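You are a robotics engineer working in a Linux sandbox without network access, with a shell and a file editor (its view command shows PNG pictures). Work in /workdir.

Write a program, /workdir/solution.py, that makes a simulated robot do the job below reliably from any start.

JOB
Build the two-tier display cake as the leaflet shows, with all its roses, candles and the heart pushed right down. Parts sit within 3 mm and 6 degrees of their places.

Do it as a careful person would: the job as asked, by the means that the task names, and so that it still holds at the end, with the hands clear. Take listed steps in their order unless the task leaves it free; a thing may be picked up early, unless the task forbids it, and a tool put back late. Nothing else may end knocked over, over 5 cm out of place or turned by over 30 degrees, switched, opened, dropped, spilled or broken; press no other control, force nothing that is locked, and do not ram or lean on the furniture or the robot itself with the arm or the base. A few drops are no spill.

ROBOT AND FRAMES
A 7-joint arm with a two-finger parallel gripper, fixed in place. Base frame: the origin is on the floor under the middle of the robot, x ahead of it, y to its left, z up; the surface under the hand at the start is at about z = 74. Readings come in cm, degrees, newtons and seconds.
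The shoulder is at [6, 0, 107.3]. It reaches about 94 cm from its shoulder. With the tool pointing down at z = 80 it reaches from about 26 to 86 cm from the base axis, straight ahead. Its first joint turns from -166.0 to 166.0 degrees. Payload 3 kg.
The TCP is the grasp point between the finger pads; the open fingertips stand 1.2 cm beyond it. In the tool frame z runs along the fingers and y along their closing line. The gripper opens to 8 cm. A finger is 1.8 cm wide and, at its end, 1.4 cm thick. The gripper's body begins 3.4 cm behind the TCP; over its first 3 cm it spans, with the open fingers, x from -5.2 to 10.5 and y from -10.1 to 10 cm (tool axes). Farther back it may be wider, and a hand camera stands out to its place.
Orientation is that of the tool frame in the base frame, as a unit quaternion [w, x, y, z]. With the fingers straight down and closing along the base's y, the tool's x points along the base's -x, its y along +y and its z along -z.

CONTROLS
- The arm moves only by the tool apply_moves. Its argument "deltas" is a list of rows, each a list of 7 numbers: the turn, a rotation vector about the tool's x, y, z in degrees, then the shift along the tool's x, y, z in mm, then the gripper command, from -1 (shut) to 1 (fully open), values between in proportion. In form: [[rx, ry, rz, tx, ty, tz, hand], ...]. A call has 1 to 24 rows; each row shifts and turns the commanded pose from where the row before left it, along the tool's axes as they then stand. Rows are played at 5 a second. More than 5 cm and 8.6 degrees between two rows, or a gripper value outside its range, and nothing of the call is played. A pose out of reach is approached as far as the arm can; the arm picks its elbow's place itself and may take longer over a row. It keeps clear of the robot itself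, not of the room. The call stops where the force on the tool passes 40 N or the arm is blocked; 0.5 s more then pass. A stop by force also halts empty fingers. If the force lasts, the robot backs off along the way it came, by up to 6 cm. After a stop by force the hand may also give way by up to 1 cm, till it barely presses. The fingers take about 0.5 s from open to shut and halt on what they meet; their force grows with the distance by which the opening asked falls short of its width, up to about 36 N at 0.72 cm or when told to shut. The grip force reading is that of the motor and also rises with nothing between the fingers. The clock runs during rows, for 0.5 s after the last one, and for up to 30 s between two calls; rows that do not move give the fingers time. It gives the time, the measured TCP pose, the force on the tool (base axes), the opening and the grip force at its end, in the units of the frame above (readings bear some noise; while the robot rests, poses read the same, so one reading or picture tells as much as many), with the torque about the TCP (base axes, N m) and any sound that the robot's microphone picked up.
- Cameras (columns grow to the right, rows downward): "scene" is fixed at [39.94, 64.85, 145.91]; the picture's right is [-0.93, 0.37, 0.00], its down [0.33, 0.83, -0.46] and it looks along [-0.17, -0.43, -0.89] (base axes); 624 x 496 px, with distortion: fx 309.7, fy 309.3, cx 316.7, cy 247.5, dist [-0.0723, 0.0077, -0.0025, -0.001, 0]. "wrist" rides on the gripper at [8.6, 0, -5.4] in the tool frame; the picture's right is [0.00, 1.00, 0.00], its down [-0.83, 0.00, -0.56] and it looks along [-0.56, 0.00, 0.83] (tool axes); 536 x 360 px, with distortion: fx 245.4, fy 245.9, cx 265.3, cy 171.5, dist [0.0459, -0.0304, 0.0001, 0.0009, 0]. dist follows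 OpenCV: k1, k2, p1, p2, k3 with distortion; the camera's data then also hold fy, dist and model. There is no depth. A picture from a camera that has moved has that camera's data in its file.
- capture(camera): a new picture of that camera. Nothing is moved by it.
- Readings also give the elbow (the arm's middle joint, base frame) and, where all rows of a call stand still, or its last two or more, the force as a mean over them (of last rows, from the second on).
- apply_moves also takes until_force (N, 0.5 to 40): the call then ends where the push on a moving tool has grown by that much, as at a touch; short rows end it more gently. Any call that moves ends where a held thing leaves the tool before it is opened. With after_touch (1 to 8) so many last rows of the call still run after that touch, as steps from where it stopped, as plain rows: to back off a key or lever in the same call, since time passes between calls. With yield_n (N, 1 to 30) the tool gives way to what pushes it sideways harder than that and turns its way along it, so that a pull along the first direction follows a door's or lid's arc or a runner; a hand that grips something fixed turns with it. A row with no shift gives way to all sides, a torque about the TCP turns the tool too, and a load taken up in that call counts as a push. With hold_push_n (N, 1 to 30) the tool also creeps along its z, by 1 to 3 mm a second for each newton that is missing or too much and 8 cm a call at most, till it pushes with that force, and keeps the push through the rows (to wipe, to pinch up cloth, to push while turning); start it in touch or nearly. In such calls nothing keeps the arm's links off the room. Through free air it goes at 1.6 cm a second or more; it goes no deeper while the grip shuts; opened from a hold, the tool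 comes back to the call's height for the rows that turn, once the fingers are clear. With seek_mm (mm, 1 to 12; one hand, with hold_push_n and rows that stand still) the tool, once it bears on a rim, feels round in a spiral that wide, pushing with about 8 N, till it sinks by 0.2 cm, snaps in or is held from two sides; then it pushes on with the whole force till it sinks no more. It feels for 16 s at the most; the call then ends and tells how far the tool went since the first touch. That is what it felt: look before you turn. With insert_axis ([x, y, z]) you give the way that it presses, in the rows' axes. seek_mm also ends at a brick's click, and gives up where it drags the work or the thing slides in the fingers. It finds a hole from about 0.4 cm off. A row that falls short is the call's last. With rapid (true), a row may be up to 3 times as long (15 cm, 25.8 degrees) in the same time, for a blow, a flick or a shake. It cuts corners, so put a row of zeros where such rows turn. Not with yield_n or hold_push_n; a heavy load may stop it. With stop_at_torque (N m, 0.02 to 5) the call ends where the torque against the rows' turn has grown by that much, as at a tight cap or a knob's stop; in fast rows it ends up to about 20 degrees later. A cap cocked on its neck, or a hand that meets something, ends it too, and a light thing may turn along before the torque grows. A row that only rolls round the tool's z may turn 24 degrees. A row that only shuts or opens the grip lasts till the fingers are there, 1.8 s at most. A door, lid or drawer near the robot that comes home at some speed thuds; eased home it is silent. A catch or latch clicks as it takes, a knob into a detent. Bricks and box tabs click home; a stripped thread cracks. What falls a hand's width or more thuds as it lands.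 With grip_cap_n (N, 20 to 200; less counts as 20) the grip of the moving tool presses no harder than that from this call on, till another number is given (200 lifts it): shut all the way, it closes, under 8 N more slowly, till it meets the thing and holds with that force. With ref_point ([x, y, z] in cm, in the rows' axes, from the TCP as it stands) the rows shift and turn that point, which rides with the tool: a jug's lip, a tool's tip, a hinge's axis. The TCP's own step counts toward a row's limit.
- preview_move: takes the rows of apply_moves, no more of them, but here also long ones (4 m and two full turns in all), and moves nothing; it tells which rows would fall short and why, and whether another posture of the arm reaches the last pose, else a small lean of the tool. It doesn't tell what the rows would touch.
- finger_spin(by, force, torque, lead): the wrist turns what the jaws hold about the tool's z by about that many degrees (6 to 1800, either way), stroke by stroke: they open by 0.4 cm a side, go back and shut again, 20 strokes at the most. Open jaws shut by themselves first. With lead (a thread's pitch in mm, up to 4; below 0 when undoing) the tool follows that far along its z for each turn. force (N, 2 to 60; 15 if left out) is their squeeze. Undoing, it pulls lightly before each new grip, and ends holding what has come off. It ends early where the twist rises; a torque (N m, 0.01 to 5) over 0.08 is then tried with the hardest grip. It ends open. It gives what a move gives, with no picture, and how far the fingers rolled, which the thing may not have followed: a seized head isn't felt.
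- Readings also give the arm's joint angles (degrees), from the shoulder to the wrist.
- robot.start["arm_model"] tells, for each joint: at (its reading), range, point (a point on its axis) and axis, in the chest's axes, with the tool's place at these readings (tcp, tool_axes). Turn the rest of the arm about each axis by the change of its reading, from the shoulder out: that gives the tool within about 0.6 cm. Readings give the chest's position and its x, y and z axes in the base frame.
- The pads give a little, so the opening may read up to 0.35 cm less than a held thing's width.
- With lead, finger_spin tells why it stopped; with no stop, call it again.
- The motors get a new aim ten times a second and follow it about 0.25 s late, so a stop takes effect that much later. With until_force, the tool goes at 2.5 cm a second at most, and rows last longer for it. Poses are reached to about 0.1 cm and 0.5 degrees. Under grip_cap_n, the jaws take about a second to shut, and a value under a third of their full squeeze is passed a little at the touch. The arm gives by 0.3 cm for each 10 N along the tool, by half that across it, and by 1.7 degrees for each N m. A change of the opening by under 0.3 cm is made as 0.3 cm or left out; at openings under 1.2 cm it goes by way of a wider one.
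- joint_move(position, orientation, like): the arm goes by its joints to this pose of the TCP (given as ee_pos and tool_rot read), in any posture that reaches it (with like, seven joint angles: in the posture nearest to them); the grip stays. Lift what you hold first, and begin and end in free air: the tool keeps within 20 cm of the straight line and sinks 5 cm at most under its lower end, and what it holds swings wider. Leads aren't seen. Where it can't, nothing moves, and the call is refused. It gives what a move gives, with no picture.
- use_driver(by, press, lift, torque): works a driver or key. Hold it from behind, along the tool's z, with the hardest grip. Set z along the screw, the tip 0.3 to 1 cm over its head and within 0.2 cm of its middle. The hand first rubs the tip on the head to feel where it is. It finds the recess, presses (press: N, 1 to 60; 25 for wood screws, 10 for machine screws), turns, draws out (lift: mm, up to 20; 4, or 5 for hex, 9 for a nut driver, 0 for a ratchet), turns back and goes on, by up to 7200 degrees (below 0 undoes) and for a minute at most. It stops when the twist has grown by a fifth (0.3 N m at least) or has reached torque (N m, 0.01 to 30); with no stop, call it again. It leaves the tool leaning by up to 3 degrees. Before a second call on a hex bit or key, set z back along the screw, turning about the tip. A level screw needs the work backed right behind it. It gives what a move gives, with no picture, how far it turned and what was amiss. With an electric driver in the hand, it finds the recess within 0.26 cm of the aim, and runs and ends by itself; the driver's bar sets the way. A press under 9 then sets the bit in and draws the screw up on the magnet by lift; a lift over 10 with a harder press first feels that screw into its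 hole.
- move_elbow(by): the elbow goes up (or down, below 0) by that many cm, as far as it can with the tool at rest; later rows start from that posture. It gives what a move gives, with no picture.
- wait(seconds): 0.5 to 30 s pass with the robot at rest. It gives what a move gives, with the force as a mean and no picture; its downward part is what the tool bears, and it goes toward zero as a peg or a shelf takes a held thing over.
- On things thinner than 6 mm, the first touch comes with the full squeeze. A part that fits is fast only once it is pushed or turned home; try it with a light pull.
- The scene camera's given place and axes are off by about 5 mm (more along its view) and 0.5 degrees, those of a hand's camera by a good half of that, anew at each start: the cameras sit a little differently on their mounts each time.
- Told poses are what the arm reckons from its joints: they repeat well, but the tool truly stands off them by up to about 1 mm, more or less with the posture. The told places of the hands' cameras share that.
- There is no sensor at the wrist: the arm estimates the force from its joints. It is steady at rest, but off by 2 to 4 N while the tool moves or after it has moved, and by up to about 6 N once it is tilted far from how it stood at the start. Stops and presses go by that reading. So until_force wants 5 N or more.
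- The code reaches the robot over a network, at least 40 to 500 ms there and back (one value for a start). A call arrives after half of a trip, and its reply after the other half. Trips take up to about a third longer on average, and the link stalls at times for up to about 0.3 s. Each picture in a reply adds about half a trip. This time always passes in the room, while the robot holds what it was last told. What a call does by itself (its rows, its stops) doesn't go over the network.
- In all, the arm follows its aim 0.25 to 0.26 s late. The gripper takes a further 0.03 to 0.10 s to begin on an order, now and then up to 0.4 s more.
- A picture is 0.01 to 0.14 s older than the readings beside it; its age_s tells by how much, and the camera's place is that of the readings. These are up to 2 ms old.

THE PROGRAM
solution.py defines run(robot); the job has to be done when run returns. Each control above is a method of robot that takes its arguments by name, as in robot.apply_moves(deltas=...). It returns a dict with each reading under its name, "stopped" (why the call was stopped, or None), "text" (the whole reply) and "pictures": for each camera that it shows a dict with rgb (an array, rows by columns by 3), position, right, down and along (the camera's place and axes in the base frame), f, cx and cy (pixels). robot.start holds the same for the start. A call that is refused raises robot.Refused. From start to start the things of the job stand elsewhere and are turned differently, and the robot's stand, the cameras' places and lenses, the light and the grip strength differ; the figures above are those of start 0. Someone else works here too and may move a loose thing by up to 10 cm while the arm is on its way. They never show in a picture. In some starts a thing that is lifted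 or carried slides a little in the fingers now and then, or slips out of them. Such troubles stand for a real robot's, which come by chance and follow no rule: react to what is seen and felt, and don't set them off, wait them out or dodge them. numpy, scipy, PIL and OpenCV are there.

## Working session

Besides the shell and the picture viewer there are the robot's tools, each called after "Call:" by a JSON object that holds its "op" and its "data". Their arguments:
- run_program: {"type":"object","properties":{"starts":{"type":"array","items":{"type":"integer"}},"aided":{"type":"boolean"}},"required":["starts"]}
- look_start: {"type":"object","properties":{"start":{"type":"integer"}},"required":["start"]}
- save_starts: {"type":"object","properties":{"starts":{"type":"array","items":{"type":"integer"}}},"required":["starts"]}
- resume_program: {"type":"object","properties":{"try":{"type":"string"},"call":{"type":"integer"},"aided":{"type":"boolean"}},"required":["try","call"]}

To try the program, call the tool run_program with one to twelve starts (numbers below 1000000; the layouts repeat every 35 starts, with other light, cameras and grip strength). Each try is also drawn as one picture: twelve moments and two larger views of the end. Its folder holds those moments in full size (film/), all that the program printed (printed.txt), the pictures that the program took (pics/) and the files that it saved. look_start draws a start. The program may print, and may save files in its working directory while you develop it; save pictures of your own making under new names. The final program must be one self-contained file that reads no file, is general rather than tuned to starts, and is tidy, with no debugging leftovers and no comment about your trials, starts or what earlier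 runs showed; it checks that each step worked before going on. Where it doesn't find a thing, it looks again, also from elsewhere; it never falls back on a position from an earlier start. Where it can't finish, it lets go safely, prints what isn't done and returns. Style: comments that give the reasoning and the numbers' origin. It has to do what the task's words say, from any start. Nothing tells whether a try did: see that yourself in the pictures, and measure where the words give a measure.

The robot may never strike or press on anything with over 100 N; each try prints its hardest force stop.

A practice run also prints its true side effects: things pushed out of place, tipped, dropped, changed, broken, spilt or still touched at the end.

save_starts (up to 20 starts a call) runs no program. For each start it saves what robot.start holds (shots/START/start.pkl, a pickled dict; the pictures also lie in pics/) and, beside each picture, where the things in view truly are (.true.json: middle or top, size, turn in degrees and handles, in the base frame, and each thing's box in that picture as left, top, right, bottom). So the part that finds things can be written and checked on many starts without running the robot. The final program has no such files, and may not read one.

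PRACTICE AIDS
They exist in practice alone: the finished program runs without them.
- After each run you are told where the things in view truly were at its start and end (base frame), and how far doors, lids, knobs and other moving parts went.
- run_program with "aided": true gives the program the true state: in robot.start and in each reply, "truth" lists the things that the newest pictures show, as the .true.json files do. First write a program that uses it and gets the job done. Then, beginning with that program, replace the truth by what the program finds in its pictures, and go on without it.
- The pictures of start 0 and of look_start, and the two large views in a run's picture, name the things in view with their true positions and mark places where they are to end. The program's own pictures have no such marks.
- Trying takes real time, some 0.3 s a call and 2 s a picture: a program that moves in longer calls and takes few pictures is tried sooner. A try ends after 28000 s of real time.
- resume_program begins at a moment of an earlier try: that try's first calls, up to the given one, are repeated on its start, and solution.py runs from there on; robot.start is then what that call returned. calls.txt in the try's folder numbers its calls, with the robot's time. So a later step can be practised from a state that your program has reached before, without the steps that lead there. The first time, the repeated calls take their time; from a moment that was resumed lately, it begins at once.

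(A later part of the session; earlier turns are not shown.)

```bash
cd /workdir; ls; ls dev; wc -l dev/*.py; cat dev/p1.py
```

```text
dev
pics
runs
shots
solution.py
start0
tmp
base0.py
dl.py
kin0.py
lay.py
p1.py
p2.py
p3.py
p5.py
t0.py
t1.py
t2.py
t3.py
x1.py
x2.py
x3.py
x4.py
x_collect.py
x_common.py
x_m.py
x_t.py
   54 dev/base0.py
   14 dev/dl.py
   45 dev/kin0.py
   15 dev/lay.py
  282 dev/p1.py
  189 dev/p2.py
  125 dev/p3.py
  190 dev/p5.py
    6 dev/t0.py
    8 dev/t1.py
   18 dev/t2.py
   29 dev/t3.py
   26 dev/x1.py
   44 dev/x2.py
   52 dev/x3.py
   36 dev/x4.py
   50 dev/x_collect.py
   61 dev/x_common.py
    1 dev/x_m.py
    1 dev/x_t.py
 1246 total
import cv2
import numpy as np
from scipy import ndimage
from scipy.optimize import least_squares
from scipy.spatial.transform import Rotation

UP = np.array([0.0, 0.0, 1.0])
TABLE = 74.0


# --------------------------------------------------------------------------------------
# Vectors and turns
# --------------------------------------------------------------------------------------

def unit(v):
    v = np.asarray(v, float)
    return v / np.linalg.norm(v)


def level(v):
    """The part of v that lies in the table's plane."""
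    return np.array([v[0], v[1], 0.0])


def at_height(p, z):
    return np.array([p[0], p[1], z])


def heading(degrees):
    a = np.radians(degrees)
    return np.array([np.cos(a), np.sin(a), 0.0])


def azimuth(v):
    return float(np.degrees(np.arctan2(v[1], v[0])))


def wrap(degrees, period=360.0):
    return (degrees + period / 2) % period - period / 2


def turn(axis, degrees):
    return cv2.Rodrigues(unit(axis) * np.radians(degrees))[0]


def turn_vector(R):
    return Rotation.from_matrix(R).as_rotvec()


def turn_by(vector):
    return cv2.Rodrigues(np.asarray(vector, float))[0]


def angle_of(R):
    return float(np.degrees(np.arccos(np.clip((np.trace(R) - 1) / 2, -1, 1))))


def angle_between(a, b):
    return float(np.degrees(np.arccos(np.clip(unit(a) @ unit(b), -1, 1))))


def swing(a, b):
    """The smallest turn that takes direction a to direction b."""
    axis = np.cross(unit(a), unit(b))
    if np.linalg.norm(axis) < 1e-9:
        axis = frame(a)[:, 0]
    return turn(axis, angle_between(a, b))


def frame(z, x=None):
    """Axes (as columns) with the given z, and with x as near to the given one as can be."""
    z = unit(z)
    x = np.eye(3)[np.argmin(np.abs(z))] if x is None else np.asarray(x, float)
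    x = unit(x - z * (x @ z))
    return np.column_stack([x, np.cross(z, x), z])


# --------------------------------------------------------------------------------------
# The arm's kinematics (link lengths and joint ranges as robot.start["arm_model"] has them)
# --------------------------------------------------------------------------------------

SHOULDER = np.array([6.0, 0.0, 107.3])
UPPER_ARM = np.array([8.25, 0.0, 31.6])
FOREARM = np.array([-8.25, 0.0, 38.4])
WRIST_TO_TCP = np.array([-8.8, 0.0, 20.7])
# Joint 4 reads 27 degrees with the arm stretched; 36 keeps it off that singular posture.
RANGES = np.array([[-164, 164], [-99, 99], [-164, 164], [36, 174], [-164, 164], [-33, 179],
                   [-209, 119]], float)


def about_z(a):
    R = np.zeros(np.shape(a) + (3, 3))
    R[..., 0, 0] = R[..., 1, 1] = np.cos(a)
    R[..., 1, 0] = np.sin(a)
    R[..., 0, 1] = -np.sin(a)
    R[..., 2, 2] = 1
    return R


def about_y(a):
    R = np.zeros(np.shape(a) + (3, 3))
    R[..., 0, 0] = R[..., 2, 2] = np.cos(a)
    R[..., 0, 2] = np.sin(a)
    R[..., 2, 0] = -np.sin(a)
    R[..., 1, 1] = 1
    return R


def chain(joints):
    """For one posture: the seven joints' axes, a point on each, the TCP and the tool's axes."""
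    q = np.radians(joints)
    z, y = about_z(q), about_y(q)
    first = z[0] @ y[1]
    upper = first @ z[2]
    elbow = SHOULDER + upper @ UPPER_ARM
    fore = upper @ y[3]
    wrist = elbow + fore @ FOREARM
    last = fore @ z[4] @ y[5]
    p = wrist + last @ WRIST_TO_TCP
    axes = np.array([UP, first[:, 1], upper[:, 2], upper[:, 1], fore[:, 2], last[:, 1], last[:, 2]])
    return axes, np.array([SHOULDER] * 3 + [elbow, wrist, wrist, p]), p, last @ z[6]


def forward(joints):
    return chain(joints)[2:]


def follow(joints, p, R):
    """The posture that a short straight move ends in: the arm turns its joints least."""
    q = np.array(joints, float)
    for _ in range(8):
        axes, points, now, facing = chain(q)
        # Turns count 30 cm to the radian, about the length of the hand and wrist.
        error = np.concatenate([p - now, 30 * cv2.Rodrigues(R @ facing.T)[0].ravel()])
        if np.abs(error).max() < 0.05:
            return q if ((q > RANGES[:, 0]) & (q < RANGES[:, 1])).all() else None
        J = np.hstack([np.cross(axes, now - points), 30 * axes]).T
        q += np.degrees(J.T @ np.linalg.solve(J @ J.T + 0.5 * np.eye(6), error))
    return None


def postures(p, R):
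    """All postures that reach a tool pose, in closed form for each 3 degrees of joint 7."""
    q7 = np.radians(np.arange(RANGES[6, 0], RANGES[6, 1], 3.0))
    last = R @ about_z(-q7)
    to_shoulder = np.einsum("nji,nj->ni", last, SHOULDER - p + last @ WRIST_TO_TCP)
    a, b = np.linalg.norm(UPPER_ARM), np.linalg.norm(FOREARM)
    cosine = ((to_shoulder ** 2).sum(1) - a * a - b * b) / (2 * a * b)
    stretched = np.arctan2(UPPER_ARM[0], UPPER_ARM[2]) - np.arctan2(FOREARM[0], FOREARM[2])
    q4 = np.arccos(np.clip(cosine, -1, 1)) + stretched
    in_forearm = -(FOREARM + about_y(-q4) @ UPPER_ARM)
    ratio = in_forearm[:, 2] / np.hypot(to_shoulder[:, 0], to_shoulder[:, 2])
    ok = (np.abs(cosine) < 1) & (np.abs(ratio) < 1)
    if not ok.any():
        return np.empty((0, 7))
    q7, last, to_shoulder, q4, in_forearm, ratio = (
        v[ok] for v in (q7, last, to_shoulder, q4, in_forearm, ratio))
    found = []
    for sign in (1, -1):
        q6 = sign * np.arccos(ratio) - np.arctan2(to_shoulder[:, 0], to_shoulder[:, 2])
        w = np.einsum("nij,nj->ni", about_y(q6), to_shoulder)
        q5 = np.arctan2(0, in_forearm[:, 0]) - np.arctan2(w[:, 1], w[:, 0])
        upper = last @ about_y(-q6) @ about_z(-q5) @ about_y(-q4)
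        for side in (1, -1):
            found.append(np.column_stack([
                np.arctan2(side * upper[:, 1, 2], side * upper[:, 0, 2]),
                side * np.arccos(np.clip(upper[:, 2, 2], -1, 1)),
                np.arctan2(side * upper[:, 2, 1], -side * upper[:, 2, 0]), q4, q5, q6, q7]))
    middle = RANGES.mean(1)
    q = wrap(np.degrees(np.vstack(found)) - middle) + middle
    return q[((q > RANGES[:, 0]) & (q < RANGES[:, 1])).all(1)]


def strain(q):
    """How awkward a posture is: near a joint's end, elbow swung out, leaning back."""
    margin = np.minimum(q - RANGES[:, 0], RANGES[:, 1] - q)
    margin[..., 3] += 12
    return ((np.maximum(0, 25 - margin) ** 2).sum(-1) / 100 + (q[..., 2] / 50) ** 2
            + (q[..., 4] / 110) ** 2 + (np.maximum(0, -25 - q[..., 1]) / 15) ** 2)


def best_posture(p, R):
    q = postures(p, R)
    return q[np.argmin(strain(q))] if len(q) else None


# --------------------------------------------------------------------------------------
# Room for the hand: points on the robot against simple solids
# --------------------------------------------------------------------------------------

def box_skin(xs, ys, zs, step):
    """Points on the faces of a box."""
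    axes = [np.linspace(lo, hi, int(np.ceil((hi - lo) / step)) + 1) for lo, hi in (xs, ys, zs)]
    grid = np.stack(np.meshgrid(*axes, indexing="ij"), -1)
    outer = np.ones(grid.shape[:3], bool)
    outer[1:-1, 1:-1, 1:-1] = False
    return grid[outer]


def hand_body():
    """The gripper's body in the tool frame, as measured on its pictures and by touch."""
    body = box_skin((-2.2, 2.2), (-9.2, 9.2), (-10.5, -3.4), 0.8)
    back = -3.4 - body[:, 2]
    body[:, 0] *= 1 + back / 17
    body[:, 1] *= 1 + 0.1 * np.minimum(back / 1.5, 1)
    camera = box_skin((-1.3, 1.3), (-2.1, 2.1), (-2.4, 0.1), 0.8) @ CAMERA_BLOCK.T + CAMERA_PLACE
    bracket = np.linspace([8.5, 0, -7], [3, 0, -10], 8)
    return np.vstack([body, camera, bracket + [0, 1, 0], bracket - [0, 1, 0],
                      box_skin((-5.2, -2.5), (-2.1, 2.1), (-9.2, -4.6), 0.8),
                      box_skin((-3.6, 3.6), (-9, 9), (-17, -10.5), 1.8)])


def finger():
    """One finger, y counted outward from its pad: 1.4 thick at the tip, 2.4 farther back."""
    points = box_skin((-0.9, 0.9), (0, 1.35), (-3.4, 1.2), 0.46)
    back = np.clip((-0.3 - points[:, 2]) / 1.7, 0, 1)
    points[:, 0] *= 1 + 0.17 * back
    points[:, 1] *= 1 + 0.78 * back
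    return points


CAMERA_PLACE = np.array([8.6, 0.0, -5.4])
CAMERA_AXES = np.column_stack([[0, 1, 0], [-0.8275, 0, -0.5613], [-0.5613, 0, 0.8275]])
CAMERA_BLOCK = CAMERA_AXES[:, [1, 0, 2]]
HAND_BODY, FINGER = hand_body(), finger()


def hand_points(opening):
    one = FINGER + [0, opening / 2, 0]
    return np.vstack([one, one * [1, -1, 1], HAND_BODY])


def arm_balls(joints):
    """Centres and radii of balls that cover the wrist, the forearm and the elbow."""
    axes, points, p, R = chain(joints)
    elbow, wrist, across = points[3], points[4], axes[5]
    centres = [p - R[:, 2] * back for back in (14.5, 19, 24.5)]
    centres += [(centres[1] + wrist) / 2, wrist, wrist + 7 * across, wrist - 7 * across]
    centres += [wrist + (elbow - wrist) * t for t in (0.2, 0.4, 0.6, 0.8, 1.0)]
    return np.array(centres), np.array([4.8, 5, 5.5, 5.5, 6, 5.5, 5.5, 9, 8, 7, 8, 10])


class Can:
    """A cylinder from one end's middle to the other's."""

    def __init__(self, a, b, radius):
        self.centre, self.axis = (a + b) / 2, unit(b - a)
        self.half, self.radius = np.linalg.norm(b - a) / 2, radius

    def distance(self, points):
        d = points - self.centre
        along = d @ self.axis
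        out = np.sqrt(np.maximum((d * d).sum(-1) - along ** 2, 0)) - self.radius
        over = np.abs(along) - self.half
        return (np.hypot(np.maximum(out, 0), np.maximum(over, 0))
                + np.minimum(np.maximum(out, over), 0))


class Box:
    def __init__(self, centre, axes, size):
        self.centre, self.axes, self.half = centre, axes, np.asarray(size, float) / 2

    def distance(self, points):
        d = np.abs((points - self.centre) @ self.axes) - self.half
        return np.linalg.norm(np.maximum(d, 0), axis=-1) + np.minimum(d.max(-1), 0)


def gap(points, solids, enough=3.0):
    """The least distance from the points to the solids, counted up to `enough`."""
    middle = (points.min(0) + points.max(0)) / 2
    spread = np.sqrt(((points - middle) ** 2).sum(1).max())
    least = enough
    for solid in solids:
        if solid.distance(middle) - spread < least:
            least = min(least, solid.distance(points).min())
    return least


def arm_gap(joints, solids):
    centres, radii = arm_balls(joints)
    return min([(centres[:, 2] - radii).min() - TABLE]
               + [(solid.distance(centres) - radii).min() for solid in solids])
```

```bash
cd /workdir; cat dev/p2.py dev/p3.py
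```

```text
# --------------------------------------------------------------------------------------
# The arm
# --------------------------------------------------------------------------------------

class Setback(Exception):
    """A step did not go as planned; the job looks again and tries anew."""


class Arm:
    """The robot's controls in base-frame terms, with the newest readings."""

    def __init__(self, robot):
        self.robot = robot
        self.opening = 8.0
        self.holding = False
        self.note(robot.start)

    def note(self, reply):
        self.reply = reply
        self.p = np.array(reply["ee_pos"], float)
        w, x, y, z = reply["tool_rot"]
        self.R = Rotation.from_quat([x, y, z, w]).as_matrix()
        self.q = np.array(reply["joint angles"], float)
        self.width = float(reply["gripper_width"])
        self.force = np.array(reply.get("mean force") or reply["wrist_force"], float)
        self.stopped = reply.get("stopped")

    def play(self, rows, **options):
        """Plays rows of (turn, shift); tells whether they all ran."""
        hand = self.opening / 4 - 1
        rows = [[float(v) for v in row] + [float(hand)] for row in rows]
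        for first in range(0, len(rows), 24):
            self.note(self.robot.apply_moves(deltas=rows[first:first + 24], **options))
            if self.stopped:
                return False
        return True

    def glide(self, p, R=None, pace=3.0, turn_pace=6.0, ease=True, pivot=None, **options):
        """A straight move at `pace` cm and `turn_pace` degrees a row at most.

        With `pivot` (tool frame) it is that point which goes straight, not the TCP.
        """
        R = self.R if R is None else R
        pivot = np.zeros(3) if pivot is None else pivot
        start, end = self.p + self.R @ pivot, p + R @ pivot
        vector = turn_vector(self.R.T @ R)
        count = max(np.linalg.norm(p - self.p) / pace,
                    np.degrees(np.linalg.norm(vector)) / turn_pace, 1)
        ease = ease and count > 1
        # Each call ends at rest, so a long move is eased call by call.
        calls = int(np.ceil(count * (1.5 if ease else 1) / 24))
        t = np.linspace(0, 1, int(np.ceil(count * (1.5 if ease else 1) / calls)) + 1)
        t = t * t * (3 - 2 * t) if ease else t
        origin = self.R
        for call in range(calls):
            shares = (call + t) / calls
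            axes = [origin @ turn_by(vector * s) for s in shares]
            places = [start + (end - start) * s - A @ pivot for s, A in zip(shares, axes)]
            rows = [[*np.degrees(vector * (shares[i + 1] - shares[i])),
                     *(10 * axes[i].T @ (places[i + 1] - places[i]))] for i in range(len(t) - 1)]
            if not self.play(rows, **options):
                return False
        return True

    def shift(self, by, **options):
        return self.glide(self.p + by, **options)

    def settle(self, p, R):
        """Takes out what a move left over (poses are reached to about 0.1 cm, 0.5 degrees)."""
        for _ in range(2):
            if np.linalg.norm(p - self.p) < 0.03 and angle_of(self.R.T @ R) < 0.3:
                break
            self.glide(p, R, pace=0.5, turn_pace=2)
        return np.linalg.norm(p - self.p) < 0.25

    def feel(self, by, force=5.0, pace=0.1):
        """Moves slowly until something pushes back; tells whether it did."""
        return not self.shift(by, pace=pace, ease=False, until_force=force)

    def swing_to(self, posture):
        p, R = forward(posture)
        x, y, z, w = Rotation.from_matrix(R).as_quat()
        self.note(self.robot.joint_move(position=[float(v) for v in p],
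                                        orientation=[float(v) for v in (w, x, y, z)],
                                        like=[float(v) for v in posture]))
        return not self.stopped

    def set_opening(self, opening):
        self.opening = float(np.clip(opening, 0, 8))
        self.play([[0] * 6] * 2)

    def squeeze(self, newtons=200):
        self.opening = 0.0
        self.play([[0] * 6] * 3, grip_cap_n=newtons)


# --------------------------------------------------------------------------------------
# Pictures
# --------------------------------------------------------------------------------------

class View:
    """One picture with its camera. `mount` corrects the told place (cm) and axes (radians)."""

    def __init__(self, picture, mount=np.zeros(6)):
        self.rgb = np.asarray(picture["rgb"], np.float32)
        self.told_place = np.array(picture["position"], float)
        told = np.column_stack([picture["right"], picture["down"], picture["along"]])
        u, _, vt = np.linalg.svd(told)
        self.told_axes = u @ vt
        self.focal = np.array([picture["f"], picture.get("fy", picture["f"])], float)
        self.middle = np.array([picture["cx"], picture["cy"]], float)
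        self.bend = np.array(picture.get("dist", np.zeros(5)), float)
        self.size = np.array(self.rgb.shape[1::-1])
        self.hidden = np.zeros(self.rgb.shape[:2], bool)
        self.remount(mount)

    def remount(self, mount):
        self.place = self.told_place + self.told_axes @ mount[:3]
        self.axes = self.told_axes @ turn_by(mount[3:])

    def project(self, points):
        local = (points - self.place) @ self.axes
        depth = np.maximum(local[..., 2], 1e-3)
        # The lens polynomial folds back far outside the picture, so rays are cut off before.
        x, y = np.clip(local[..., 0] / depth, -1.5, 1.5), np.clip(local[..., 1] / depth, -1.2, 1.2)
        k1, k2, p1, p2, k3 = self.bend
        r2 = x * x + y * y
        radial = 1 + np.minimum(r2, 2) * (k1 + np.minimum(r2, 2) * (k2 + np.minimum(r2, 2) * k3))
        return self.middle + self.focal * np.stack(
            [x * radial + 2 * p1 * x * y + p2 * (r2 + 2 * x * x),
             y * radial + p1 * (r2 + 2 * y * y) + 2 * p2 * x * y], -1)

    def rays(self, pixels):
        plain = (np.asarray(pixels, float).reshape(-1, 1, 2) - self.middle) / self.focal
        xy = cv2.undistortPoints(plain, np.eye(3), self.bend).reshape(-1, 2)
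        return np.column_stack([xy, np.ones(len(xy))]) @ self.axes.T

    def on_level(self, pixels, z):
        rays = self.rays(pixels)
        return self.place + rays * ((z - self.place[2]) / rays[:, 2:])

    def read(self, image, pixels):
        """The image's values at (fractional) pixels, of any array shape."""
        flat = np.asarray(pixels, np.float32).reshape(-1, 2)
        rows = -(-len(flat) // 1024)
        grid = np.resize(flat, (rows, 1024, 2)) if rows > 1 else flat[None]
        values = cv2.remap(image, grid, None, cv2.INTER_LINEAR, borderMode=cv2.BORDER_REPLICATE)
        values = values.reshape((-1,) + image.shape[2:])[:len(flat)]
        return values.reshape(np.shape(pixels)[:-1] + image.shape[2:])

    def shows(self, pixels):
        """Whether pixels lie in the picture and not behind the robot's own fingers."""
        inside = ((pixels >= 1) & (pixels <= self.size - 2)).all(-1)
        u, v = np.moveaxis(np.clip(np.round(pixels), 0, self.size - 1).astype(int), -1, 0)
        return inside & ~self.hidden[v, u]


class Sheet:
    """A square grid on a plane: pictures are redrawn on it as if seen straight on."""

    def __init__(self, centre, half, step, axes=np.eye(3)):
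        self.centre, self.step, self.axes = centre, step, axes
        self.count = int(round(half / step))
        line = np.arange(-self.count, self.count + 1) * step
        self.x, self.y = np.meshgrid(line, line)
        self.points = centre + self.x[..., None] * axes[:, 0] + self.y[..., None] * axes[:, 1]

    def draw(self, view, image):
        pixels = view.project(self.points)
        return view.read(image, pixels), view.shows(pixels)

    def point(self, row, column):
        return self.centre + self.step * ((column - self.count) * self.axes[:, 0]
                                          + (row - self.count) * self.axes[:, 1])


def disc_kernel(radius):
    n = int(np.ceil(radius))
    y, x = np.mgrid[-n:n + 1, -n:n + 1]
    return (x * x + y * y <= radius * radius).astype(np.uint8)


def peaks(score, spacing, least, most):
    """(row, column) of the best local maxima."""
    top = (score == cv2.dilate(score, disc_kernel(spacing))) & (score > least)
    cells = np.argwhere(top)
    return cells[np.argsort(-score[top])[:most]]


# --------------------------------------------------------------------------------------
# The kit (cm), measured on close pictures of the parts
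# --------------------------------------------------------------------------------------

CAKE_TOP, CAKE_RADIUS, BOARD_RADIUS = TABLE + 8.2, 9.7, 11.8
DIAGONALS = np.array([heading(45 + 90 * i) for i in range(4)])
AXES = np.array([heading(90 * i) for i in range(4)])
PILLAR_HOLES, ROSE_HOLES = 6.21 * DIAGONALS, 7.81 * AXES
CAKE_HOLES = np.vstack([PILLAR_HOLES, ROSE_HOLES])
CAKE_BORES = np.array([0.55] * 4 + [0.25] * 4)


def spot_cake(view):
    """A first idea of the cake: a pale disc with four big and four small holes."""
    sheet = Sheet(np.array([50.0, 5.0, CAKE_TOP]), 80, 0.2)
    light, seen = sheet.draw(view, view.rgb.mean(2))
    around = cv2.morphologyEx(light, cv2.MORPH_CLOSE, disc_kernel(5))
    dark = cv2.GaussianBlur((1 - light / (around + 1)) * seen, (0, 0), 1.0).astype(np.float32)
    # A hole is a dark dot with an even, pale surround.
    ring = disc_kernel(9) - np.pad(disc_kernel(6), 3)
    even = cv2.erode(light, ring) / (cv2.dilate(light, ring) + 1)
    pale = around > 0.55 * np.percentile(light[seen], 99)
    dots = np.array([sheet.point(*cell) for cell in peaks(dark * (even > 0.6) * pale, 5, 0.2, 60)])
    near = cv2.dilate(dark, disc_kernel(2)) * (even > 0.6)
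    best, best_score = None, 0.0
    for a in dots:
        for b in dots:
            # Neighbouring pillar holes are 8.56 apart; the scene camera's errors allow 6 %.
            if abs(np.linalg.norm(b - a) - 8.56) < 0.5:
                centre = (a + b) / 2 + np.cross(UP, b - a) / 2
                holes = centre + CAKE_HOLES @ frame(UP, b - a).T * np.linalg.norm(b - a) / 8.56
                cells = np.round((holes - sheet.centre) / sheet.step).astype(int) + sheet.count
                cells = np.clip(cells, 0, 2 * sheet.count)
                score = np.minimum(near[cells[:, 1], cells[:, 0]] / (0.6 * CAKE_BORES), 1).sum()
                if score > best_score:
                    best, best_score = (centre, wrap(azimuth(b - a), 90)), score
    return best, best_score


def dark_spot(view, light, mouth, bore, reach=0.45):
    """The pixel in the middle of a hole's dark bore near `mouth`, or None."""
    sheet = Sheet(mouth, bore + reach + 0.35, 0.04)
    patch, seen = sheet.draw(view, light)
    radius = np.hypot(sheet.x, sheet.y)
    if not seen[radius < bore + 0.3].all():
        return None
    ratio = patch / np.percentile(patch[seen], 65)
    smooth = cv2.GaussianBlur(ratio, (0, 0), 0.4 * bore / sheet.step)
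    darkest = np.unravel_index(np.argmin(np.where(radius < reach, smooth, 9)), ratio.shape)
    if smooth[darkest] > 0.68:
        return None
    # The chamfer round the bore is nearly as light as the top, so cut below its level.
    cut = (smooth[darkest] + 0.88) / 2
    labels = ndimage.label(ratio < cut + 0.06)[0]
    blob = labels == labels[darkest]
    weight = np.clip((cut - ratio) / 0.12 + 0.5, 0, 1) * blob
    area = weight.sum() * sheet.step ** 2 / (np.pi * bore ** 2)
    if not labels[darkest] or not 0.3 < area < 1.7 or blob[[0, -1]].any() or blob[:, [0, -1]].any():
        return None
    return view.project(sheet.point(*ndimage.center_of_mass(weight)))


CH = [0.17, 0.15]
def spot_points(view, mouths):
    """Where the dark spots of holes lie: the bore begins 0.2 down, inside a 0.15 wide chamfer.

    From a slant the near rim hides a part of the bore, and the spot seems less deep.
    """
    ray = mouths - view.place
    slope = np.hypot(ray[:, 0], ray[:, 1]) / np.abs(ray[:, 2]) + 1e-6
    return mouths - UP * np.minimum(CH[0], (CH[0] + CH[1] / slope) / 2)[:, None]


def lock_holes(view, light, centre, yaw, holes, bores, reach, turns):
    """The shift (up to `reach`) and turn that put a pattern of holes on the darkest dots."""
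    sheet = Sheet(centre, np.abs(holes).max() * 1.45 + reach + 1, 0.08)
    patch, seen = sheet.draw(view, light)
    around = cv2.morphologyEx(patch, cv2.MORPH_CLOSE, disc_kernel((bores.max() + 0.3) / sheet.step))
    dark = cv2.GaussianBlur(((1 - patch / (around + 1)) * seen).astype(np.float32), (0, 0), 2.0)
    n, best = int(reach / sheet.step), (-1.0, centre, yaw)
    for by in turns:
        cells = np.round(holes @ turn(UP, yaw + by).T / sheet.step).astype(int) + sheet.count
        score = sum(dark[y - n:y + n + 1, x - n:x + n + 1] for x, y, _ in cells)
        row, column = np.unravel_index(np.argmax(score), score.shape)
        if score[row, column] > best[0]:
            shift = np.array([column - n, row - n, 0]) * sheet.step
            best = (score[row, column], centre + shift, yaw + by)
    return best[1:]


def sight_holes(view, centre, yaw, holes, bores, reach=1.0, turns=range(-8, 9, 2)):
    """The holes of a pattern that one picture shows, as (places in the pattern, pixels)."""
    light = view.rgb.mean(2)
    centre, yaw = lock_holes(view, light, centre, yaw, holes, bores, reach, turns)
    mouths = centre + holes @ turn(UP, yaw).T
    spots = [dark_spot(view, light, mouth, bore) for mouth, bore in zip(mouths, bores)]
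    found = [i for i, spot in enumerate(spots) if spot is not None]
    return holes[found], np.array([spots[i] for i in found]).reshape(-1, 2), centre, yaw


def hole_misses(view, holes, pixels, centre, yaw):
    return (view.project(spot_points(view, centre + holes @ turn(UP, yaw).T)) - pixels).ravel()


def calibrate(views, centre, yaw):
    """The hand camera's true mount and the cake's place, from views with the hand turned."""
    sights = [(view, *sight_holes(view, centre, yaw, CAKE_HOLES, CAKE_BORES, 2.5)[:2])
              for view in views]
    sights = [s for s in sights if len(s[1]) >= 4]
    if len(sights) < 3:
        raise Setback("too few of the cake's holes are seen")

    def misses(x):
        out = []
        for view, holes, pixels in sights:
            view.remount(x[:6])
            out.append(hole_misses(view, holes, pixels, at_height(x[6:8], CAKE_TOP), x[8]))
        # The mount is told to about 3 mm and 0.3 degrees; a pixel's miss is about 0.5.
        return np.concatenate(out + [x[:3] / 0.6, x[3:6] / 0.01])

    fit = least_squares(misses, [0] * 6 + [centre[0], centre[1], yaw], loss="soft_l1",
                        x_scale=[0.1] * 3 + [0.005] * 3 + [0.1, 0.1, 1])
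    return fit.x[:6], at_height(fit.x[6:8], CAKE_TOP), fit.x[8], float(np.sqrt(np.mean(fit.fun ** 2)))
```

```bash
cd /workdir; cat dev/p5.py dev/x_common.py dev/x_m.py dev/x_t.py dev/x4.py
```

```text
# --------------------------------------------------------------------------------------
# Getting about without touching anything
# --------------------------------------------------------------------------------------

NO_LOAD = np.empty((0, 3))


class Pilot:
    """Plans and makes free moves among the solids that are known to stand on the table."""

    def __init__(self, arm):
        self.arm = arm
        self.solids = {}
        self.load = NO_LOAD

    def obstacles(self, but=()):
        return [s for name, group in self.solids.items() if name not in but for s in group]

    def room(self, p, R, opening, but=(), load=None, floors=()):
        """Clearance of the hand and its load from the solids, and from what it works on.

        The table, and the solids named in `floors`, have heights that are known well:
        the fingers may go much nearer to them.
        """
        load = self.load if load is None else load
        points = np.vstack([hand_points(opening), load]) @ R.T + p
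        below = [solid for name in floors for solid in self.solids.get(name, ())]
        return (gap(points, self.obstacles((*but, *floors))),
                min(points[:, 2].min() - TABLE, gap(points, below)))

    def slide(self, posture, poses, but=()):
        """The postures along a straight move, or None where the arm can't follow it."""
        track = []
        for p, R in poses:
            posture = follow(posture, p, R)
            if posture is None or arm_gap(posture, self.obstacles(but)) < 0.5:
                return None
            track.append(posture)
        return track

    def exits(self, p, R, posture, opening):
        """Places in free air that a straight move joins to a pose, as (length, posture)."""
        inward = unit(level(SHOULDER - p))
        first = min(self.room(p, R, opening))
        found = [(0.0, posture)] if first >= 2.5 else []
        for way in (UP, -R[:, 2], unit(UP + 0.6 * inward), unit(0.4 * UP + inward)):
            q = posture
            for length in (1.5, 3, 5, 7.5, 10, 13, 16, 20, 24, 29, 34):
                clear = min(self.room(p + way * length, R, opening))
                track = self.slide(q, [(p + way * length, R)])
                if track is None or clear < min(first - 0.05, 1.0):
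                    break
                q = track[0]
                if clear >= 2.5:
                    found.append((length + (0 if way is UP else 2), q))
        return found

    def swing_is_free(self, start, end, opening):
        solids = self.obstacles()
        count = int(np.abs(end - start).max() / 3) + 2
        for t in sorted(np.linspace(0, 1, count), key=lambda t: abs(t - 0.5)):
            q = start + (end - start) * t
            # The real path may differ a little from the planned one, most in its middle.
            wanted = 2.4 + 0.5 * min(1, 6 * min(t, 1 - t))
            if min(self.room(*forward(q), opening)) < wanted or arm_gap(q, solids) < 1.5:
                return False
        return True

    def line_is_free(self, p, R, posture, opening):
        arm = self.arm
        vector = turn_vector(arm.R.T @ R)
        count = int(max(np.linalg.norm(p - arm.p) / 1.5, angle_of(arm.R.T @ R) / 6)) + 1
        poses = [(arm.p + (p - arm.p) * t, arm.R @ turn_by(vector * t))
                 for t in np.linspace(0, 1, count + 1)]
        rooms = [min(self.room(*pose, opening)) for pose in poses]
        if min(rooms) < min(rooms[0] - 0.05, rooms[-1] - 0.05, 2.0):
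            return False
        track = self.slide(arm.q, poses)
        return (track is not None and np.abs(track[-1] - posture).max() < 30
                and max(strain(q) for q in track) < max(strain(arm.q), strain(posture)) + 2)

    def route(self, p, R, posture):
        """The postures between which to swing, on the way from here to a pose."""
        arm, opening = self.arm, self.arm.width
        outs, ins = self.exits(arm.p, arm.R, arm.q, opening), self.exits(p, R, posture, opening)
        pairs = sorted(((a + b, i, j) for i, (a, _) in enumerate(outs)
                        for j, (b, _) in enumerate(ins)))
        for _, i, j in pairs[:150:2] + pairs[150::9]:
            if self.swing_is_free(outs[i][1], ins[j][1], opening):
                return [outs[i][1], ins[j][1]]
        # Else by way of a folded posture, high and near the base.
        for _, out in outs[::-3]:
            for _, into in ins[::-3]:
                folded = np.array([(out[0] + into[0]) / 2, -15, 0, 115, 0, 90,
                                   (out[6] + into[6]) / 2])
                if self.swing_is_free(out, folded, opening) \
                        and self.swing_is_free(folded, into, opening):
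                    return [out, folded, into]
        raise Setback("no free way to %s" % np.round(p))

    def swing(self, goal, depth=0):
        """joint_move, in halves where it would stray far or is refused."""
        start = self.arm.q
        ends = forward(start)[0], forward(goal)[0]
        middle = forward((start + goal) / 2)[0]
        if np.linalg.norm(middle - np.mean(ends, 0)) < 9 or depth > 2:
            try:
                if not self.arm.swing_to(goal):
                    raise Setback("stopped on the way: %s" % self.arm.stopped)
                return
            except self.arm.robot.Refused:
                if depth > 2:
                    raise Setback("the arm can't swing there")
        self.swing((start + goal) / 2, depth + 1)
        self.swing(goal, depth + 1)

    def travel(self, p, R, posture=None):
        """Takes the hand to a pose by a free way."""
        arm = self.arm
        posture = best_posture(p, R) if posture is None else posture
        if posture is None:
            raise Setback("%s is out of reach" % np.round(p))
        if angle_of(arm.R.T @ R) > 60 or not self.line_is_free(p, R, posture, arm.width):
            way = self.route(p, R, posture)
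            out = forward(way[0])[0]
            if np.linalg.norm(out - arm.p) > 0.5 and not arm.glide(out):
                raise Setback("stopped on the way: %s" % arm.stopped)
            for goal in way[1:]:
                self.swing(goal)
        if np.linalg.norm(p - arm.p) > 0.3 or angle_of(arm.R.T @ R) > 1.5:
            if not arm.glide(p, R):
                raise Setback("stopped on the way: %s" % arm.stopped)

    def sight_is_free(self, eye, target):
        line = target + (eye - target) * np.linspace(2.5 / np.linalg.norm(eye - target), 1, 30)[:, None]
        return gap(line, self.obstacles()) > 0.3

    def viewpoint(self, target, distance, slants=(0, 15, 30), avoid=()):
        """An easy pose from which the camera sees `target` in the middle of its picture.

        `avoid` lists camera places that were used already: a new view should differ.
        """
        choices = []
        for slant in slants:
            for side in range(0, 360, 45) if slant else [0]:
                out = UP * np.cos(np.radians(slant)) + heading(side) * np.sin(np.radians(slant))
                eye = target + out * distance
                if any(angle_between(out, used - target) < 20 for used in avoid):
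                    continue
                hidden = 0 if self.sight_is_free(eye, target) else 6
                for roll in range(0, 360, 20):
                    # Aimed 7 degrees off, since the fingers fill the picture's lower edge.
                    R = frame(-out, heading(roll)) @ turn([1, 0, 0], -7) @ CAMERA_AXES.T
                    p = eye - R @ CAMERA_PLACE
                    q = best_posture(p, R)
                    if q is not None:
                        cost = (strain(q) + np.abs(q - self.arm.q).max() / 60 + hidden
                                + abs(slant - slants[0]) / 12)
                        choices.append((cost, p, R, q))
        for _, p, R, q in sorted(choices, key=lambda c: c[0]):
            if min(self.room(p, R, self.arm.width)) > 2.5 and arm_gap(q, self.obstacles()) > 2:
                return p, R, q
        return None

    def choose(self, candidates, opening, but=(), load=None, floors=(), rise=6.0, need=0.3):
        """The best of some working poses, each given as (cost, p, R, note).

        The hand must come straight down to it from `rise` above. Returns the total cost,
        p, R, the note and the posture at the top, or None.
        """
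        best = None
        for prior, p, R, note in sorted(candidates, key=lambda c: c[0]):
            if best and prior >= best[0]:
                break
            q = best_posture(p, R)
            if q is None or (best and prior + strain(q) / 2 >= best[0]):
                continue
            clear, floor = self.room(p, R, opening, but, load, floors)
            if clear < need or floor < 0.08:
                continue
            poses = [(p + UP * h, R) for h in np.linspace(0, rise, int(rise / 1.5) + 2)]
            clear = min(self.room(*pose, opening, but, load, floors)[0] for pose in poses)
            track = self.slide(q, poses) if clear >= need else None
            if track:
                cost = prior + max(strain(q), strain(track[-1])) / 2 + 3 * max(0, 1.2 - clear) ** 2
                if not best or cost < best[0]:
                    best = (cost, p, R, note, track[-1])
        return best

import pickle, time
np.set_printoptions(precision=2, suppress=True, linewidth=200)
class X:
    def __init__(s, robot):
        s.robot = robot; s.arm = Arm(robot); s.pilot = Pilot(s.arm); s.data = []; s.T = []; s.mount = np.zeros(6)
    def snap(s, name, extra=None):
        r = s.robot.capture(camera="wrist"); pic = dict(r["pictures"]["wrist"]); s.T = r.get("truth", [])
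        s.data.append((name, pic, s.arm.p, s.arm.R, s.arm.q, s.arm.width, s.T, extra)); return View(pic, s.mount)
    def both(s):
        T = {}
        for c in ("scene", "wrist"):
            for t in s.robot.capture(camera=c)["truth"]: T[(t["name"], tuple(t["centre"]))] = t
        return list(T.values())
    def save(s): pickle.dump(dict(data=s.data, mount=s.mount, C=s.C, F=s.F), open("data.pkl", "wb"))
    def frame_up(s, C, yaw):
        rad = azimuth(C - SHOULDER); Y = heading(rad + wrap(yaw - rad, 90)); Xd = np.cross(Y, UP); C0 = at_height(C, TABLE)
        s.C, s.F = C, np.column_stack([Xd, Y, UP]); F = s.F; lean = turn(Xd, -30) @ F; S = s.pilot.solids
        S["leaflet"] = [Box(C0 + Y * 20.3 + lean @ [0, 1, 16], lean, (43, 2, 32))]
        S["walls"] = [Box(C0 + Y * 91 + UP * 50, F, (400, 100, 200)), Box(C0 - Xd * 111 + UP * 50, F, (100, 400, 200))]
        S["cake"] = [Can(C0, C0 + UP * 8.2, 10), Can(C0, C0 + UP * 1.2, 11.8)]
        S["bar"] = [Box(C0 + F @ [-25, -9, 1.5], F, (20.5, 4.7, 3))]
    def world(s, T):
        S = s.pilot.solids
        for k in [k for k in S if k not in ("leaflet", "walls", "cake", "bar", "block")]: del S[k]
        for i, t in enumerate(T):
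            c = np.array(t["centre"]); n = t["name"]; t["key"] = n + str(i); h = t["size"][2] / 2
            if n in ("cake candle", "top tier", "separator plate", "sugar rose") or (n in ("cake pillar", "heart topper") and t["tilt"] < 20):
                S[t["key"]] = [Can(c - UP * h, c + UP * h, t["size"][0] / 2 if n != "cake candle" else 0.6)]
            elif n in ("cake pillar", "heart topper"):
                a = heading(t["yaw"] + 90); S[t["key"]] = [Can(c - a * h, c + a * h, 1.1)]
        if "block" not in S:
            cs = [t for t in T if t["name"] == "cake candle" and t["centre"][2] < 80]
            if len(cs) == 4:
                Fb = turn(UP, cs[0]["yaw"]); S["block"] = [Box(at_height(np.mean([t["centre"] for t in cs], 0), 75.5) + Fb @ [0, -2.6, 0], Fb, (15, 15, 3))]
    def look(s, name, target, d, slants=(0, 15, 30)):
        s.pilot.travel(*s.pilot.viewpoint(target, d, slants)); return s.snap(name)
    def begin(s):
        arm, pilot = s.arm, s.pilot
        (C, yaw), _ = max([spot_cake(View(s.robot.start["pictures"][c])) for c in ("wrist", "scene")], key=lambda f: f[1])
        s.frame_up(C, yaw); s.world(s.robot.start["truth"])
        C, yaw = spot_cake(s.look("top", C, 22))[0]
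        p = C + UP * 9; R = frame(-UP, -unit(level(C - SHOULDER))); R = R @ turn([0, 0, 1], 100 - best_posture(p, R)[6])
        pilot.travel(p, R); V = []
        for k in range(4):
            if k: arm.glide(p, arm.R @ turn([0, 0, 1], -90), turn_pace=20)
            V.append(s.snap("cal%d" % k))
        s.mount, C, yaw, rms = calibrate(V, C, yaw); s.frame_up(C, yaw); print("cal", s.mount[:3], C, round(yaw, 2), round(rms, 2))
    def st(s, tag):
        a = s.arm; print(tag, a.p, "F", a.force, "w", a.width, a.stopped or "", [l for l in a.reply["text"].split("\n") if "sound" in l or "click" in l or "heard" in l])
    def tell(s, name, near):
        c = [t for t in s.T if t["name"] == name]
        if c: t = min(c, key=lambda t: np.linalg.norm(np.array(t["centre"]) - near)); print("   true", name, np.array(t["centre"]) - at_height(near, 0), "yaw", t["yaw"], "tilt", t["tilt"])
    def profile(s, depth, step=0.15, limit=22):
        a = s.arm; z0 = a.p[2]; out = []; f0 = None
        for i in range(int(depth / step)):
            a.play([[0, 0, 0, *(10 * a.R.T @ (-UP * step))], [0] * 6, [0] * 6]); f0 = a.force if f0 is None else f0
            f = a.force - f0; out.append("%.2f:%.1f/%.1f" % (z0 - a.p[2], f[2], np.hypot(*f[:2])))
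            if "click" in a.reply["text"]: out.append("CLICK")
            if f[2] > limit or a.stopped: break
        print("   ", " ".join(out))
MOUNT= [0.16053, -0.03553, 0.62964, 0.00315, -0.0036, -0.00324]
TRIALS=[(s,th,5,c) for s,th,c in [(20,46,20),(23,46,20),(26,46,20),(29,46,20),(23,36,20),(23,52,20),(20,46,200),(23,46,200),(26,46,200),(29,46,200),(17,46,200),(23,28,200)]]

TIER_HOLES = np.vstack([np.zeros(3), 3.39 * DIAGONALS]); TIER_BORES = np.full(5, 0.26)
def tier_pose(v, c, yaw, reach=2.5, turns=range(-44, 46, 3)):
    h, px, c, yaw = sight_holes(v, c, yaw, TIER_HOLES, TIER_BORES, reach, turns)
    g = least_squares(lambda u: hole_misses(v, h, px, at_height(u, c[2]), u[2]), [*c[:2], yaw])
    return at_height(g.x, c[2]), g.x[2], len(h)
def pinch(b, side, slope, th):
    y = side * (heading(b) * np.cos(np.radians(slope)) - UP * np.sin(np.radians(slope))); z0 = unit(-UP + y * y[2]); x0 = np.cross(y, z0)
    z = z0 * np.cos(np.radians(th)) + x0 * np.sin(np.radians(th)); return np.column_stack([np.cross(y, z), y, z])
def run(robot):
    x = X(robot); arm, pilot = x.arm, x.pilot
    x.mount = np.array(MOUNT); x.frame_up(np.array([63.47, -8.12, 82.2]), 0.1)
    try:
        T = x.both(); x.world(T); t = [t for t in T if t["name"] == "top tier"][0]; top = at_height(t["centre"], 79.5); yaw = 0
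        for slope, th, press, cap in TRIALS:
            pilot.solids[t["key"]] = [Can(at_height(top, 74), top - UP * 0.3, 4.8)]
            w = 5 / np.cos(np.radians(slope)) + 0.15; k = np.array([-0.85, -w / 2, 1.15]); R = pinch(150, 1, slope, th)
            arm.set_opening(w); pilot.travel(top - R @ k + UP * 5, R); top, yaw, n = tier_pose(x.snap("hover"), top, yaw)
            p = top - R @ k; arm.glide(p + UP * 0.4, R); arm.settle(p + UP * 0.4, R); f0 = arm.force
            arm.glide(p - UP * (0.15 + press * 0.025), pace=0.15); d0 = arm.p - p
            b = heading(150); s = np.cross(UP, b); rows = []
            for m in (s, -2 * s, s, b, -2 * b, b): rows += [[0, 0, 0, *(arm.R.T @ m * 1.2)]] * 2
            arm.play(rows + [[0] * 6] * 2); d1 = arm.p - p; f1 = (arm.force - f0)[2]
            arm.opening = w - 1.5; arm.play([[0] * 6] * 6, grip_cap_n=cap); d2 = arm.p - p; ws = [arm.width]; f2 = (arm.force - f0)[2]
            arm.shift(UP * 0.9, pace=0.1); ws.append(arm.width); arm.shift(UP * 1.0, pace=0.5); ws.append(arm.width)
            held = arm.width > w - 1.35; tt = None
            if held:
                x.snap("lifted"); tt = [u for u in x.T if u["name"] == "top tier"][0]["tilt"]
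                arm.play([[0] * 6] * 24); ws.append(arm.width)
                arm.play([[0, 0, 0, *(arm.R.T @ UP * u)] for u in (30, -30) * 4]); ws.append(arm.width)
                arm.play([[0, 0, 0, *(arm.R.T @ s * u)] for u in (20, -20) * 4]); ws.append(arm.width)
                arm.glide(p, R, pace=0.4)
            print(slope, th, press, cap, "z %.2f %.2f %.2f F %.0f %.0f" % (d0[2], d1[2], d2[2], f1, f2), "w", ws, "gf", arm.reply["grip_force"], "tilt", tt)
            arm.set_opening(w + 0.3); arm.shift(UP * 4)
    finally:
        x.save()
```

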